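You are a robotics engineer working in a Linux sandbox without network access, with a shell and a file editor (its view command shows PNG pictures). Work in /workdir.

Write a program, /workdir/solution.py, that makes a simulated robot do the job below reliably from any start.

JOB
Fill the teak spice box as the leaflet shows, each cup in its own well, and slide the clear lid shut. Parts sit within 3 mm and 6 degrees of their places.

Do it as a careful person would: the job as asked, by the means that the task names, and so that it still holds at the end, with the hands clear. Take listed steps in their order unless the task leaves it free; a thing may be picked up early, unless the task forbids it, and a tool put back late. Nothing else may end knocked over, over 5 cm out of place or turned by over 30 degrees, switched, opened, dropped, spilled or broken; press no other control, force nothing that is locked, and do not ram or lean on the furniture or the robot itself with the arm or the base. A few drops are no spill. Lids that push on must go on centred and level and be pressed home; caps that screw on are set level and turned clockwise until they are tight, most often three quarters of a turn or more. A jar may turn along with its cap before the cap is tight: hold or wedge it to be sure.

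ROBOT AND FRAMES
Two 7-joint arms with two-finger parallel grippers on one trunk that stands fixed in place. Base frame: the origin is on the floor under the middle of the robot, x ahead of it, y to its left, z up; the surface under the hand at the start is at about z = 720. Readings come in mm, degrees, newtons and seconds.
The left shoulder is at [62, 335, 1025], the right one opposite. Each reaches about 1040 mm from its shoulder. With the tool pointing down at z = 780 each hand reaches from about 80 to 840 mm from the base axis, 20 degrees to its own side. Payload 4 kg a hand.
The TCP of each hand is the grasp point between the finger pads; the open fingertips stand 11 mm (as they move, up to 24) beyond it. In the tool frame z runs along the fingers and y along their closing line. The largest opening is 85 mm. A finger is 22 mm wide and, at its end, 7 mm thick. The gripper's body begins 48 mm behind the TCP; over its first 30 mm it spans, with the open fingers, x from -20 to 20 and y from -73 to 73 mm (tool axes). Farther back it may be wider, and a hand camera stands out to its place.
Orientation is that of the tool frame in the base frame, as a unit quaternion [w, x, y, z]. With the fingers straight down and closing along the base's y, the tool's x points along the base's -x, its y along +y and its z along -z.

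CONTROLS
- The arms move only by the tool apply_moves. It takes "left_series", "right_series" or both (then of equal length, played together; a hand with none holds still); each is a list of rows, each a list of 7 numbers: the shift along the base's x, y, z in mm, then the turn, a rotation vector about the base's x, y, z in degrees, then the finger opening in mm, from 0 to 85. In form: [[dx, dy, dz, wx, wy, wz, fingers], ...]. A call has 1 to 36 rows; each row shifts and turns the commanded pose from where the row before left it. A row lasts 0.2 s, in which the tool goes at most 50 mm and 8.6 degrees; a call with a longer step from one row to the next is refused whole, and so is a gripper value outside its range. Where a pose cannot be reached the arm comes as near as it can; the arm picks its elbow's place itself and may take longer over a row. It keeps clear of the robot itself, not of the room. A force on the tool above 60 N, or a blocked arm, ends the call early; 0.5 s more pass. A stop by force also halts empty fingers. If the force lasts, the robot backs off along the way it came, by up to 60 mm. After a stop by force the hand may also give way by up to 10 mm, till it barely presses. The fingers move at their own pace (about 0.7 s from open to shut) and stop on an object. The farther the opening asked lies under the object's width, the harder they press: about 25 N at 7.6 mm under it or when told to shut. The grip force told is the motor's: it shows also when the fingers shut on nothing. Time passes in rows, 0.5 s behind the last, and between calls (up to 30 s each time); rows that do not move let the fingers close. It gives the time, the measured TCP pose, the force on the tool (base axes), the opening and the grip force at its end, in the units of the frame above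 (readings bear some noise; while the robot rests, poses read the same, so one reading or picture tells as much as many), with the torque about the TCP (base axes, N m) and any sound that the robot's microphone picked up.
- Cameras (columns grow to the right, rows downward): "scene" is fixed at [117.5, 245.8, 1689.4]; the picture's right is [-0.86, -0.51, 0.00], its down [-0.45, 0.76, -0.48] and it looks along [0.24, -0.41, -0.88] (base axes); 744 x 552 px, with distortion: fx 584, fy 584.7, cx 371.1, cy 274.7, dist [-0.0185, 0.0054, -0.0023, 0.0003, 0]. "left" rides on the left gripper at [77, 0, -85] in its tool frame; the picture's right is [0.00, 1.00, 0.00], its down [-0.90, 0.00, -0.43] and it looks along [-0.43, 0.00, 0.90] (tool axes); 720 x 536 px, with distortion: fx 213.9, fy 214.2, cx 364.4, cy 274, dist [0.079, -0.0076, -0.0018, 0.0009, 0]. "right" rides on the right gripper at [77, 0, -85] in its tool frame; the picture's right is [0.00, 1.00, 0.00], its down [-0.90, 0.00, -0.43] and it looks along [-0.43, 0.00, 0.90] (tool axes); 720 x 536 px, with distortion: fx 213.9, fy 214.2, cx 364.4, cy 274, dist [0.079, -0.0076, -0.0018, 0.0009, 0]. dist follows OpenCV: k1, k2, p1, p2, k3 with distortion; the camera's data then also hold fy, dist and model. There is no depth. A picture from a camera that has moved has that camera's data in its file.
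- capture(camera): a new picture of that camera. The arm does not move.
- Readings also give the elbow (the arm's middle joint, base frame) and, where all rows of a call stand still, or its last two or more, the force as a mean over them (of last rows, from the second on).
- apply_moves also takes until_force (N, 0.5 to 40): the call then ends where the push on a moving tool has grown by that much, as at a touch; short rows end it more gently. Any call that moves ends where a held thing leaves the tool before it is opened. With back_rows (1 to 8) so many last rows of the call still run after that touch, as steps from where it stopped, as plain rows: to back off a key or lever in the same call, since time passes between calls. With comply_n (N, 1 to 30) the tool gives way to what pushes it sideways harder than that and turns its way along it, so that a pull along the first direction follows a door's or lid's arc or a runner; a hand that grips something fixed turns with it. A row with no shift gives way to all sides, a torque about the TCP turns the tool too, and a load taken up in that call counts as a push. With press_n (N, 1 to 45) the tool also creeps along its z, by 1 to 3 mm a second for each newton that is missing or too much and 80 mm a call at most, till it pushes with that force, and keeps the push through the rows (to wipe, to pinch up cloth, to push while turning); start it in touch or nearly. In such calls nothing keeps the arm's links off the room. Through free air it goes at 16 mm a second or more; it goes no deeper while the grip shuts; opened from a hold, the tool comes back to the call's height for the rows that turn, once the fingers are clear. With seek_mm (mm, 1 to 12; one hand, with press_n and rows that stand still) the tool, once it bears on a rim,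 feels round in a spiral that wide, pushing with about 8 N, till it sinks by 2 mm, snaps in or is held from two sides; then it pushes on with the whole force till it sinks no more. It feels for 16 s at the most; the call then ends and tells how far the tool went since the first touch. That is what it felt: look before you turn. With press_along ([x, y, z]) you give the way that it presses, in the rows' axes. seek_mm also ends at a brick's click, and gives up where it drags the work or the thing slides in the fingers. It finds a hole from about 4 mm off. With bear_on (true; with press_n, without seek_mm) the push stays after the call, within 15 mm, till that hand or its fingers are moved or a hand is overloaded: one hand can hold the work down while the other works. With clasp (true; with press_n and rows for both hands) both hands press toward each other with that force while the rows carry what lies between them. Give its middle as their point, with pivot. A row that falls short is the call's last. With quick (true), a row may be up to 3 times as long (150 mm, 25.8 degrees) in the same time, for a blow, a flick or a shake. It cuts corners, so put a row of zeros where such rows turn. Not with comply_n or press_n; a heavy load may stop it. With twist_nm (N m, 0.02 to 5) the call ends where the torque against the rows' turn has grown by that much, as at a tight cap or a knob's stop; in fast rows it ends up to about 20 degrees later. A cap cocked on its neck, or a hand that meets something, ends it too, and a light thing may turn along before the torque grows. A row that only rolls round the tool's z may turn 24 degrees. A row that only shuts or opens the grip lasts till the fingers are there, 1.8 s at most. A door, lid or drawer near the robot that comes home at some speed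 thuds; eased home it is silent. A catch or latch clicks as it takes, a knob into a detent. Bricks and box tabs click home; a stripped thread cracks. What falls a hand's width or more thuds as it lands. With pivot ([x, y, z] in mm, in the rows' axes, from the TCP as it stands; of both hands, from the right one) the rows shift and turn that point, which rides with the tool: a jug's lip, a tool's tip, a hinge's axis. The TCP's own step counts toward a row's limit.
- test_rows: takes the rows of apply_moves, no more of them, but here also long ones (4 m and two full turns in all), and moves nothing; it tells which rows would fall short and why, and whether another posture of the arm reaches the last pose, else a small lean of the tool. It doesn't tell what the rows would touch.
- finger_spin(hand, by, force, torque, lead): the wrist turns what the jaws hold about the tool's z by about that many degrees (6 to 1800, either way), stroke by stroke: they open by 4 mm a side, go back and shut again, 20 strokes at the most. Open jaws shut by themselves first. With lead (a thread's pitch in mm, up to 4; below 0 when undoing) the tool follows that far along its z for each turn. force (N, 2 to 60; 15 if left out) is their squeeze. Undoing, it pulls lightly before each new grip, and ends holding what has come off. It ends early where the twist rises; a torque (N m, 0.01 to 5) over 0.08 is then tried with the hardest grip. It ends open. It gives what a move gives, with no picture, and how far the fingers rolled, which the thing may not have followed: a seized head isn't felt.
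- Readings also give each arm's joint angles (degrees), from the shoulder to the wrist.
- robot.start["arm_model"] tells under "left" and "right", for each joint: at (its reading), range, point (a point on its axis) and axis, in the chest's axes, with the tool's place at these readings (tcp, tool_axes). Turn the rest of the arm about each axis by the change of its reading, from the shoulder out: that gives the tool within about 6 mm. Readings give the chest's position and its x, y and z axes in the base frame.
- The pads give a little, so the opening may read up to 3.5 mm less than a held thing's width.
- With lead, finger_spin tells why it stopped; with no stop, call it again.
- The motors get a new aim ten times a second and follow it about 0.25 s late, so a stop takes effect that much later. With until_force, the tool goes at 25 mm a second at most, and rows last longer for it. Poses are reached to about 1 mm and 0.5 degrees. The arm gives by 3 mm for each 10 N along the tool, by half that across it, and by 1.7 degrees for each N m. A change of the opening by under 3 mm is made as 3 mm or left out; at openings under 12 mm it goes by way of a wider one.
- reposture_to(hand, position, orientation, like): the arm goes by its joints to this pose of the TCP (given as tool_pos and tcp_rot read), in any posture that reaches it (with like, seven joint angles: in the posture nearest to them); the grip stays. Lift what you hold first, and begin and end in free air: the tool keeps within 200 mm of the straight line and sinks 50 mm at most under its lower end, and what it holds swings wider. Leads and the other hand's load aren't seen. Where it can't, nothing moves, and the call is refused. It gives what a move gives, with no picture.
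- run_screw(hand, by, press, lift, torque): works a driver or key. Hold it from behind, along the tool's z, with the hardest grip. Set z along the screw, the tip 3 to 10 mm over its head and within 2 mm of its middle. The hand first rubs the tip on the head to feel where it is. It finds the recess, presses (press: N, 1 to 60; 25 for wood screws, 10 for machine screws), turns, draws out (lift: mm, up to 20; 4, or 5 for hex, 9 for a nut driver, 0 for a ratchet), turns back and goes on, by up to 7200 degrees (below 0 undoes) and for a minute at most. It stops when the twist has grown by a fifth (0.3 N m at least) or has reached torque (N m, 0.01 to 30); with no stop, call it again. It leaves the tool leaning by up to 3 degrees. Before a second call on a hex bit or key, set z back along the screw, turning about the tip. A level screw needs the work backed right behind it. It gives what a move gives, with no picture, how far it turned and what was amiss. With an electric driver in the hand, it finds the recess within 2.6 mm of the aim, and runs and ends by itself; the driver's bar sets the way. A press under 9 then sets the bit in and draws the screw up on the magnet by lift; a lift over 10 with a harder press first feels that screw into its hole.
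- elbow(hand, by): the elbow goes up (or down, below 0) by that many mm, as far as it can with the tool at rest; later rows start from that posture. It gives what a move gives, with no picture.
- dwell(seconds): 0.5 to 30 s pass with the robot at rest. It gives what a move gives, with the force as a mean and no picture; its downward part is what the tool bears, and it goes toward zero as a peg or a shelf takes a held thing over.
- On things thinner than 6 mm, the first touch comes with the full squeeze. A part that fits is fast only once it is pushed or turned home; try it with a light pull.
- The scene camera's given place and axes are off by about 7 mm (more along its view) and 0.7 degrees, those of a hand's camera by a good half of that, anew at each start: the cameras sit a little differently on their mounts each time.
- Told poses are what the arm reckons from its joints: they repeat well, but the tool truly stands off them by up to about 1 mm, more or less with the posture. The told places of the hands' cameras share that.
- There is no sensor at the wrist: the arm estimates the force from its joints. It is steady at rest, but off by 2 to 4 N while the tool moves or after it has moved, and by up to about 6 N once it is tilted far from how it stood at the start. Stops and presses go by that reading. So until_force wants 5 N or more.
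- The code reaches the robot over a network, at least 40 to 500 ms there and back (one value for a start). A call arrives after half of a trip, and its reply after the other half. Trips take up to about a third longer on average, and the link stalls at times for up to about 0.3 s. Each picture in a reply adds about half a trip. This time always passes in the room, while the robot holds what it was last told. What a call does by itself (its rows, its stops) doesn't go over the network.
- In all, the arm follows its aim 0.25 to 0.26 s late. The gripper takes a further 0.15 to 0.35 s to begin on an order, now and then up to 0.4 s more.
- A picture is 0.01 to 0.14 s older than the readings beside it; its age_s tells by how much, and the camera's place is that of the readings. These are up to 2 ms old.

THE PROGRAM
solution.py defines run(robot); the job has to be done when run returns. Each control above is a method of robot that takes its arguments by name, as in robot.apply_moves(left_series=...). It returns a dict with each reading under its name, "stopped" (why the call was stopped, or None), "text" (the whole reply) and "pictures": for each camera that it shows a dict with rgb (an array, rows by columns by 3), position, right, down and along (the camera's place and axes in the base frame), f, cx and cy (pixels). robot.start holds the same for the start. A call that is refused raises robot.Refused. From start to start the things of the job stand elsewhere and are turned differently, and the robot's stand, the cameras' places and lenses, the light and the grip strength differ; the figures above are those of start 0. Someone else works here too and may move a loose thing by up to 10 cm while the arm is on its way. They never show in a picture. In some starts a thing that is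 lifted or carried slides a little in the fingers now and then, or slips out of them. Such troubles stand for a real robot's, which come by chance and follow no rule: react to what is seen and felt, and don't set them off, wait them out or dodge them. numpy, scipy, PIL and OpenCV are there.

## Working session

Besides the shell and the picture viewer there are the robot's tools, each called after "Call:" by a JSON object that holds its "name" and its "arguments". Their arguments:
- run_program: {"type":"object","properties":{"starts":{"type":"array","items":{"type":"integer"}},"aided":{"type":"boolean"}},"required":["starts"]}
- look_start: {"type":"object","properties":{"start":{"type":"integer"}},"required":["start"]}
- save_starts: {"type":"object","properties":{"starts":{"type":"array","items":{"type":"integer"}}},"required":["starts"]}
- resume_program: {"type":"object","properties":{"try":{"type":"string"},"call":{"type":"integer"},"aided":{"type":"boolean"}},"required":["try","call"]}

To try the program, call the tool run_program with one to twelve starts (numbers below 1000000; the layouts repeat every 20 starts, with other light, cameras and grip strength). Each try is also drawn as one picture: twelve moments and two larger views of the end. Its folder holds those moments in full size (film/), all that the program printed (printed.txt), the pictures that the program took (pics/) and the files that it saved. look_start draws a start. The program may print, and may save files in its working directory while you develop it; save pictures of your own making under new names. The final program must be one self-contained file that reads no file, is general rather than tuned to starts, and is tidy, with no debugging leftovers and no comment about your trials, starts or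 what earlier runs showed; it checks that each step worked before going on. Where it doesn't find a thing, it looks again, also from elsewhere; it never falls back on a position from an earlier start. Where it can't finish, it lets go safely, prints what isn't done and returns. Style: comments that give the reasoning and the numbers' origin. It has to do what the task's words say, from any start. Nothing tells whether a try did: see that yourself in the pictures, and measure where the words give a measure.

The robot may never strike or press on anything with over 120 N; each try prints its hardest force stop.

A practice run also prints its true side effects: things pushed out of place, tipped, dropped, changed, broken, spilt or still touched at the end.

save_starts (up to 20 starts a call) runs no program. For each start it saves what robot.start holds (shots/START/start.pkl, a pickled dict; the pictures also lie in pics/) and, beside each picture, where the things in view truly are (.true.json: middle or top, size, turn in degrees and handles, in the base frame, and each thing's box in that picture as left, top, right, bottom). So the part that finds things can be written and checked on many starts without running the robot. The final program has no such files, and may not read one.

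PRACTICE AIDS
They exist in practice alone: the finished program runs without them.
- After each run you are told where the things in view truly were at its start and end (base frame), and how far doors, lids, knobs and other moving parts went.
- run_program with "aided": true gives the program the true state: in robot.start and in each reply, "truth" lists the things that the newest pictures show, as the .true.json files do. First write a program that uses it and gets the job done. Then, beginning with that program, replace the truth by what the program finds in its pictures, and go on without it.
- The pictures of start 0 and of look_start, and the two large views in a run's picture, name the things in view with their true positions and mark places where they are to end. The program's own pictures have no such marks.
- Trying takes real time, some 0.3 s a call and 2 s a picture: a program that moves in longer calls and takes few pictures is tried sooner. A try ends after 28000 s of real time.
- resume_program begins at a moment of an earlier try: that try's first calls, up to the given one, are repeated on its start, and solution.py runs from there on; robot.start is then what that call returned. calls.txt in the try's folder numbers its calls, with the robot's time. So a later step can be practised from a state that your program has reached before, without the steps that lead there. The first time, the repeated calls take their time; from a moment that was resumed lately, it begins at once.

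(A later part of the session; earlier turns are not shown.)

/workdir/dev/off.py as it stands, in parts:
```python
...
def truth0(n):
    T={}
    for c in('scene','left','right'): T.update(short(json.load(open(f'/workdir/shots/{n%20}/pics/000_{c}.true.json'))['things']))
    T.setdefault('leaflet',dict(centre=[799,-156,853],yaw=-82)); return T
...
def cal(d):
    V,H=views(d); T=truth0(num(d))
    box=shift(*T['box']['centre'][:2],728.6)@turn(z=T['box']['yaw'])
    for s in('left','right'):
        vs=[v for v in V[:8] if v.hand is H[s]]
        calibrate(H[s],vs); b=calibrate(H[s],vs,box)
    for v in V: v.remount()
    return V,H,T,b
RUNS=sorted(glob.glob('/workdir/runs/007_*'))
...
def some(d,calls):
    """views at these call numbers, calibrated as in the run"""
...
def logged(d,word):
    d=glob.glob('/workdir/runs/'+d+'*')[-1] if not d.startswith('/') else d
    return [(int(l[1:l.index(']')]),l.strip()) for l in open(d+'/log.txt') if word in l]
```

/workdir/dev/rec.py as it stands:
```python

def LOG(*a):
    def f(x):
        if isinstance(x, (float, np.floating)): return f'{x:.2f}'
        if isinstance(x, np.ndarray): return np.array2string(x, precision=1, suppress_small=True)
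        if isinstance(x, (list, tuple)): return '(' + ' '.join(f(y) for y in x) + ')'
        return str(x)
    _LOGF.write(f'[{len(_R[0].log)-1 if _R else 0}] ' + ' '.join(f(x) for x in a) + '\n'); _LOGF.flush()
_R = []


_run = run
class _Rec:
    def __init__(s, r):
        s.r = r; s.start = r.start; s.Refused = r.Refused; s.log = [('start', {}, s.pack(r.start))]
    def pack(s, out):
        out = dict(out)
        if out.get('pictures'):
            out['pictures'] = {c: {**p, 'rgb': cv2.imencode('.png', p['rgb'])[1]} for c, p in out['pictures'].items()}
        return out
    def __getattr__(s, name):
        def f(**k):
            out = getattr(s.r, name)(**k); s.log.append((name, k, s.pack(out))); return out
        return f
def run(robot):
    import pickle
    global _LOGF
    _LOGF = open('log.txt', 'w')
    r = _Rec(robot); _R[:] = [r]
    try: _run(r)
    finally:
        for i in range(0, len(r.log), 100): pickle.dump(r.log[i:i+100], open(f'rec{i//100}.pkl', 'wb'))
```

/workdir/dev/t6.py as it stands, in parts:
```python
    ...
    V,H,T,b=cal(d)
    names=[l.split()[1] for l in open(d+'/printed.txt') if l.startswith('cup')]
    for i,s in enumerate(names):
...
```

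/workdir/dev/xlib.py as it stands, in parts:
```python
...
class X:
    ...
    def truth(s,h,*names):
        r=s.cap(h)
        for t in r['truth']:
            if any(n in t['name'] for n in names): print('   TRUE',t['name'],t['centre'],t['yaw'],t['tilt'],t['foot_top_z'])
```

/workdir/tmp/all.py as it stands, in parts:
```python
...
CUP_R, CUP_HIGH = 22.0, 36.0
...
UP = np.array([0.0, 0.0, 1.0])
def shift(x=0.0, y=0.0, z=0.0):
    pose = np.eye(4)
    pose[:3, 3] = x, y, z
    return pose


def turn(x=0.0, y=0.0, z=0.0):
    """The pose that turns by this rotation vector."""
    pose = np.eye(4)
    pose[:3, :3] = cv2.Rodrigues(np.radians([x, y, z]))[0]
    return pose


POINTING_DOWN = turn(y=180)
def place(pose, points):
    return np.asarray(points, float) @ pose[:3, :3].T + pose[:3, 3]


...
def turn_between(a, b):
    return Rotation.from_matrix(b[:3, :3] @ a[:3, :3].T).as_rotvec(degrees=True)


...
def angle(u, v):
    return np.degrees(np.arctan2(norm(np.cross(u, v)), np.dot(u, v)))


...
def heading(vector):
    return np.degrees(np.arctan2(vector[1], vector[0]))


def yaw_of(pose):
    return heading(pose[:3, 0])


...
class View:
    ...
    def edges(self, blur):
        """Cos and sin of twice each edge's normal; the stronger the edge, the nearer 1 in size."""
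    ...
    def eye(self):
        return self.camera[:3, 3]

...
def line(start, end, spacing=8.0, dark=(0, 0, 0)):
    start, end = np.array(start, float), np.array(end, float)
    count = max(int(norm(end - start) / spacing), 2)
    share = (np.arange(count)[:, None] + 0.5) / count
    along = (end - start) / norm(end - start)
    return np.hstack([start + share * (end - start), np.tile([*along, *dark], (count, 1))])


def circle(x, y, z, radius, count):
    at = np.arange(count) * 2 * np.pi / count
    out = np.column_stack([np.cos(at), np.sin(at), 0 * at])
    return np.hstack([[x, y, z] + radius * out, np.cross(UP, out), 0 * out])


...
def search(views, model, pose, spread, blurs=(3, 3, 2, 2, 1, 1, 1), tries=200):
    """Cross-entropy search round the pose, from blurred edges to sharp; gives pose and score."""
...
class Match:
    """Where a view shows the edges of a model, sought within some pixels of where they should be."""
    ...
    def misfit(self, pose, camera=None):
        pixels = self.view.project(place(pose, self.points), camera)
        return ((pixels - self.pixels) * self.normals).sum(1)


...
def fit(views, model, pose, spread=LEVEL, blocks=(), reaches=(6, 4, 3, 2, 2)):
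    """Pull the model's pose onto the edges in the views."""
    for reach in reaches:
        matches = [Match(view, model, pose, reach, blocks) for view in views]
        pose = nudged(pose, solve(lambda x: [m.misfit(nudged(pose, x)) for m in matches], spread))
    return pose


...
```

View /workdir/tmp/v.png

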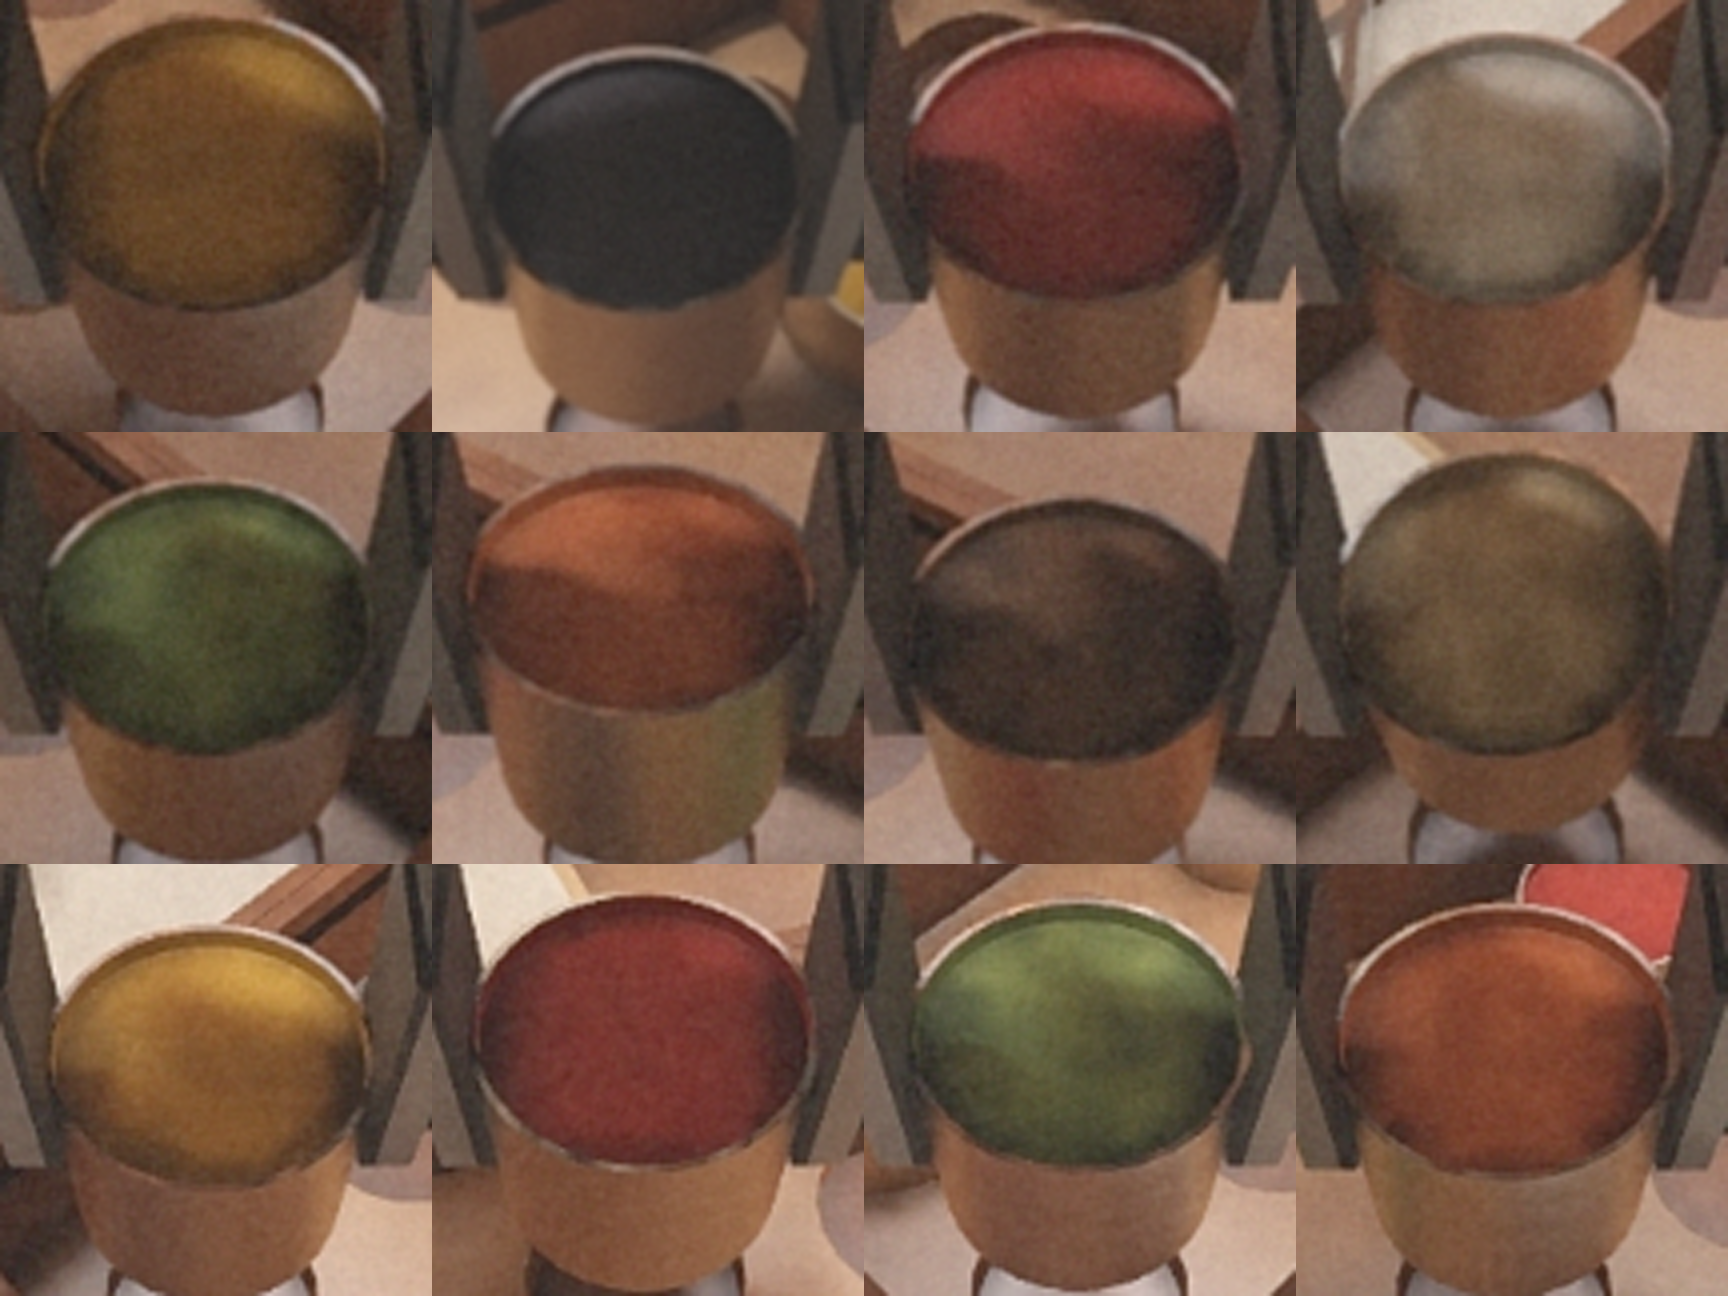

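```bash
cd /workdir/dev; cat > t15.py <<'E'
from off import *
def mk(rs,nfoot=20,side=5):
    def cup_edges(eye):
        def facing(edges): return (edges[:, :2] * (eye[:2] - edges[:, :2])).sum(1) > 0
        foot=circle(0,0,-36,22,nfoot)
        parts=[circle(0,0,0,r,n) for r,n in rs]+[foot[facing(foot)]]
        if norm(eye[:2]) > 1.5 * CUP_R:
            for s in (-1, 1):
                at = np.radians(heading(eye)) + s * np.arccos(CUP_R / norm(eye[:2])); x, y = CUP_R * np.cos(at), CUP_R * np.sin(at)
                parts.append(line((x, y, -3), (x, y, -CUP_HIGH), side * norm(eye) / norm(eye[:2])))
        return np.vstack(parts)
    return cup_edges
MODELS={'21.5':mk([(21.5,48)]),'21':mk([(21,48)]),'20.6':mk([(20.6,48)]),'20.3':mk([(20.3,48)]),'two':mk([(20.5,32),(22,31)],32,3),'20.6f':mk([(20.6,48)],40,2.5),'21f':mk([(21,48)],40,2.5)}
E={k:[] for k in MODELS}; Rr=[]
for d in RUNS:
    V,H,T,b=cal(d)
    names=[l.split()[1] for l in open(d+'/printed.txt') if l.startswith('cup')]
    for i,s in enumerate(names):
        vs=V[10+2*i:12+2*i]; t=vs[1].truth.get(s)
        if norm(np.subtract(t['centre'],T[s]['centre']))>3: continue
        g=shift(*t['centre'])@shift(z=17); S=[v for v in V[:8] if angle(UP,v.eye-g[:3,3])<52]
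        g,_=search(S+vs,cup_edges,g,(4,4,4,12,12,0))
        if t['tilt']==0:
            g0=shift(*g[:2,3],756 if t['centre'][2]<742 else 764.6); row=[]
            for v in vs:
                rr=np.arange(19.5,23,.25); row.append(rr[np.argmax([search([v],circle(0,0,0,r,48),g0,(1,1,0,0,0,0),(1,1,0,0),60)[1] for r in rr])])
            Rr.append((s,*row))
        for k,m in MODELS.items():
            row=[]
            for w in(vs[:1],vs[1:],vs):
                p,sc=search(w,m,g,(2,2,2,4,4,0),(2,2,1,1,1,0,0,0)); e=place(p,[0,0,-18])-t['centre']; row+=[norm(e[:2]),e[2],angle(UP,p[:3,2])-t['tilt']]
            E[k].append(row)
print([(a,float(b),float(c)) for a,b,c in Rr])
for k in E:
    e=np.array(E[k]); print(k.ljust(6),'mean',e.mean(0),'rms',np.sqrt((e**2).mean(0)),'max',abs(e).max(0)[6:])
E
python3 t15.py
```

```text
[('urad', 20.5, 20.0), ('chilli', 20.75, 21.25), ('cumin', 21.5, 21.5), ('coriander', 21.5, 22.0), ('urad', 21.5, 20.75), ('cumin', 21.25, 21.5), ('coriander', 21.0, 22.0), ('fennel', 21.5, 21.75), ('coriander', 21.0, 21.75), ('fennel', 21.75, 21.75), ('mustard', 20.75, 21.25), ('coriander', 21.0, 22.0), ('urad', 20.5, 22.0), ('mustard', 20.75, 20.75), ('coriander', 20.25, 21.0), ('mustard', 19.75, 20.5), ('lentil', 21.0, 21.5), ('coriander', 19.75, 21.5), ('cumin', 21.0, 21.0)]
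21.5   mean [ 2.12 -4.96  2.96  1.86 -2.15  2.14  1.37 -1.94  2.32] rms [2.47 5.81 4.55 2.07 3.37 3.04 1.56 2.96 3.07] max [2.79 6.78 6.93]
21     mean [ 1.59 -2.14  2.69  1.64 -0.04  2.32  1.36 -0.29  2.13] rms [1.98 4.27 4.48 1.86 2.74 3.17 1.52 2.24 3.16] max [3.2  4.77 7.95]
20.6   mean [1.54 0.24 2.57 1.73 1.53 2.83 1.42 1.17 2.35] rms [1.86 3.44 4.62 2.07 3.1  3.77 1.67 2.71 3.32] max [3.87 4.65 7.83]
20.3   mean [1.77 1.17 2.42 1.76 2.04 2.86 1.41 1.74 2.52] rms [2.18 3.84 4.23 1.98 3.29 3.99 1.66 3.05 3.8 ] max [ 3.47  6.01 11.39]
two    mean [ 2.09 -3.87  2.85  1.73 -1.35  1.81  1.33 -1.3   2.03] rms [2.78 5.26 4.77 1.95 3.19 2.49 1.6  2.69 2.85] max [3.01 6.92 7.99]
20.6f  mean [ 2.02 -0.3   2.98  1.56  1.23  2.55  1.35  0.88  2.22] rms [2.45 4.23 5.   1.81 2.89 3.55 1.59 2.92 3.2 ] max [4.35 5.19 8.47]
21f    mean [ 2.04 -1.86  3.56  1.62 -0.18  2.14  1.48 -0.76  2.32] rms [2.56 4.22 5.3  1.85 2.57 2.92 1.77 2.67 3.11] max [4.39 6.32 7.31]
```

```bash
cd /workdir/dev; cat > t16.py <<'E'
exec(open('t15.py').read().split('E={')[0])
def body(eye,r=22):
    e=mk([],64,1.5)(eye); e[:,:2]*=r/22; return e[e[:,2]<-12]
def held(eye): return np.vstack([body(eye),circle(0,0,0,21.2,32)])
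R={}
for d in('008_start43','008_start58','008_start52'):
    log=rec('/workdir/runs/'+d); plans=logged(d,'plan')
    for c,l in logged(d,'in hand'):
        name=[p for k,p in plans if k<c][-1].split()[2]; t=truth0(num(d))[name]
        if t['tilt'] or 'seek_mm' in log[c-1][1]: continue
        v,=some(d,[c]); s=v.hand.side; o=log[c-3][2]; w,x,y,z=o[s+'_tcp_rot']; P=shift(*o[s+'_tool_pos']); P[:3,:3]=Rotation.from_quat([x,y,z,w]).as_matrix()
        cup=shift(*t['centre'][:2],756 if t['centre'][2]<742 else 764.6)@turn(z=yaw_of(P@POINTING_DOWN)); rel=POINTING_DOWN@inv(P)@cup
        rel=shift(rel[0,3],0,rel[2,3])@turn(y=turn_between(shift(),rel)[1]); g=v.tool@POINTING_DOWN@rel
        def err(p): q=inv(g)@p; return [place(q,[0,0,-36])[0],q[2,3],turn_between(shift(),q)[1]]
        for k,m in(('21',MODELS['21']),('21f',MODELS['21f']),('held',held)):
            p2,s2=search([v],m,g,(1.5,0,0,0,2,0),(2,2,1,1,1,0,0,0)); p3,s3=search([v],m,g,(3,0.3,3,0,5,0),(2,2,1,1,1,0,0,0))
            R.setdefault(k,[]).append(err(p2)+err(p3)+[s2,s3])
        R.setdefault('fit',[]).append(err(fit([v],held,p2,(2,.5,0,0,3,0),reaches=(3,2,2)))+err(fit([v],held,p3,(3,.5,3,0,3,0),reaches=(3,2,2)))+[0,0])
for k in R: print(k); print(np.array(R[k])) if k in('held','fit') else 0; print(' mean',np.mean(R[k],0),'sd',np.std(R[k],0))
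E
python3 t16.py
```

```text
21
 mean [ 1.24  0.   -1.36  2.27 -1.07 -1.79  0.61  0.62] sd [1.88 0.   1.7  0.64 1.68 0.8  0.06 0.04]
21f
 mean [ 1.84  0.   -2.1   2.58 -1.33 -1.91  0.58  0.6 ] sd [0.62 0.   0.65 0.62 1.65 0.7  0.07 0.03]
held
[[ 2.07  0.   -2.69  2.4  -0.85 -2.48  0.59  0.58]
 [ 2.28  0.   -1.27  3.32 -1.84 -1.07  0.6   0.61]
 [ 2.32 -0.   -1.61  2.36 -0.59 -1.43  0.54  0.54]
 [ 2.61  0.   -2.26  2.99 -0.83 -2.02  0.62  0.62]
 [ 2.    0.   -1.25  3.06 -2.   -0.35  0.56  0.59]
 [ 1.56 -0.   -3.72  3.56 -6.61 -1.99  0.44  0.58]
 [ 2.65  0.   -2.74  2.71 -0.37 -2.58  0.48  0.48]
 [ 0.47  0.   -1.32  1.69 -2.92 -0.34  0.54  0.56]
 [ 0.97  0.   -1.05  1.19 -0.71 -0.29  0.54  0.55]
 [ 1.6   0.   -1.77  2.28 -0.81 -1.87  0.6   0.61]
 [ 2.02  0.   -1.67  2.3  -0.72 -1.36  0.55  0.54]
 [ 2.06  0.   -3.    2.49 -0.95 -2.87  0.59  0.6 ]]
 mean [ 1.88  0.   -2.03  2.53 -1.6  -1.55  0.55  0.57] sd [0.62 0.   0.81 0.64 1.67 0.86 0.05 0.04]
fit
[[ 1.74  0.   -2.02  1.66  0.14 -2.03  0.    0.  ]
 [ 1.88 -0.   -0.69  2.25 -0.74 -0.47  0.    0.  ]
 [ 1.68 -0.01 -0.97  1.76 -0.18 -0.94  0.    0.  ]
 [ 2.24 -0.   -1.75  2.38 -0.27 -1.66  0.    0.  ]
 [ 2.17  0.   -1.37  2.89 -1.46 -0.86  0.    0.  ]
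 [ 0.98 -0.01 -3.12  2.83 -5.84 -1.24  0.    0.  ]
 [ 2.05  0.   -1.63  2.02 -0.01 -1.56  0.    0.  ]
 [ 0.43  0.01 -0.75  1.18 -2.43  0.05  0.    0.  ]
 [ 0.61 -0.   -0.5   0.6   0.02 -0.51  0.    0.  ]
 [ 1.52 -0.01 -1.91  1.59 -0.45 -0.8   0.    0.  ]
 [ 1.58 -0.   -1.24  1.59 -0.05 -1.19  0.    0.  ]
 [ 1.44 -0.   -2.1   1.49 -0.07 -2.09  0.    0.  ]]
 mean [ 1.53 -0.   -1.5   1.85 -0.95 -1.11  0.    0.  ] sd [0.56 0.01 0.71 0.64 1.64 0.62 0.   0.  ]
```

```bash
cd /workdir/dev; cat > t17.py <<'E'
exec(open('t16.py').read().split('R={}')[0])
out=[]
for d in('008_start43','008_start58','008_start52'):
    log=rec('/workdir/runs/'+d); plans=logged(d,'plan')
    for c,l in logged(d,'in hand'):
        name=[p for k,p in plans if k<c][-1].split()[2]; t=truth0(num(d))[name]
        if t['tilt'] or 'seek_mm' in log[c-1][1]: continue
        v,=some(d,[c]); s=v.hand.side; o=log[c-3][2]; w,x,y,z=o[s+'_tcp_rot']; P=shift(*o[s+'_tool_pos']); P[:3,:3]=Rotation.from_quat([x,y,z,w]).as_matrix()
        cup=shift(*t['centre'][:2],756 if t['centre'][2]<742 else 764.6)@turn(z=yaw_of(P@POINTING_DOWN)); rel=POINTING_DOWN@inv(P)@cup
        rel=shift(rel[0,3],0,rel[2,3])@turn(y=turn_between(shift(),rel)[1]); g=v.tool@POINTING_DOWN@rel
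        p3,s3=search([v],held,g,(3,0.3,3,0,5,0),(2,2,1,1,1,0,0,0)); p3=fit([v],held,p3,(3,.5,3,0,3,0),reaches=(3,2,2))
        m=Match(v,held,p3,3); P0=m.points.copy()
        tr=place(inv(g),v.truth[name]['centre'])+[0,0,18]
        g=g@shift(tr[0]/2,0,0)
        r0=m.misfit(g); m.points=P0*[1+1/22,1+1/22,1]; dr=-r0/(m.misfit(g)-r0)+norm(P0[:,:2],axis=1)
        foot=P0[:,2]==-36; rim=P0[:,2]==0
        out.append([np.median(dr[k]) for k in(foot&(abs(P0[:,1])<8),foot&(abs(P0[:,1])>15),~foot&~rim&(P0[:,2]<-28),rim&(P0[:,0]<0),rim&(P0[:,0]>0))]+[*tr,angle(UP,-P[:3,2]),v.opening])
print('foot mid, foot side, sides, rim near, rim far | truth offset, tool tilt, opening'); print(np.array(out)); print(np.median(out,0))
E
python3 t17.py
```

```text
foot mid, foot side, sides, rim near, rim far | truth offset, tool tilt, opening
[[20.18 21.28 21.67 20.94 22.39 -0.36 -0.78  1.09  2.31 44.  ]
 [20.16 21.18 21.78 20.07 22.14  0.45 -1.07  0.5   0.41 44.  ]
 [20.43 21.34 21.87 20.46 22.42  0.24  0.1   0.4   0.36 44.  ]
 [20.04 21.1  21.77 20.56 22.23  0.57 -0.89  0.2   0.26 44.  ]
 [20.3  21.16 21.74 20.55 21.39  0.59 -0.03 -1.3   7.94 43.6 ]
 [21.88 21.63 21.62 22.82 17.18  0.68 -0.25 -5.04  2.27 43.6 ]
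 [20.33 21.22 21.72 20.44 22.28  0.34 -0.46  0.22  8.24 44.4 ]
 [21.57 21.84 22.09 21.39 19.78 -0.03 -0.07 -2.1   0.26 43.7 ]
 [20.9  21.65 21.42 20.7  22.21 -1.    0.56  0.8   0.26 43.7 ]
 [20.77 21.54 21.9  20.91 21.69  0.43 -0.42  0.5   0.11 43.7 ]
 [20.62 21.38 21.91 20.68 22.21  0.23 -0.14  0.    0.11 44.1 ]
 [20.74 21.67 22.12 21.49 21.69  0.53 -0.03  0.9   3.56 43.5 ]]
[20.52 21.36 21.78 20.69 22.17  0.39 -0.2   0.31  0.39 43.85]
```

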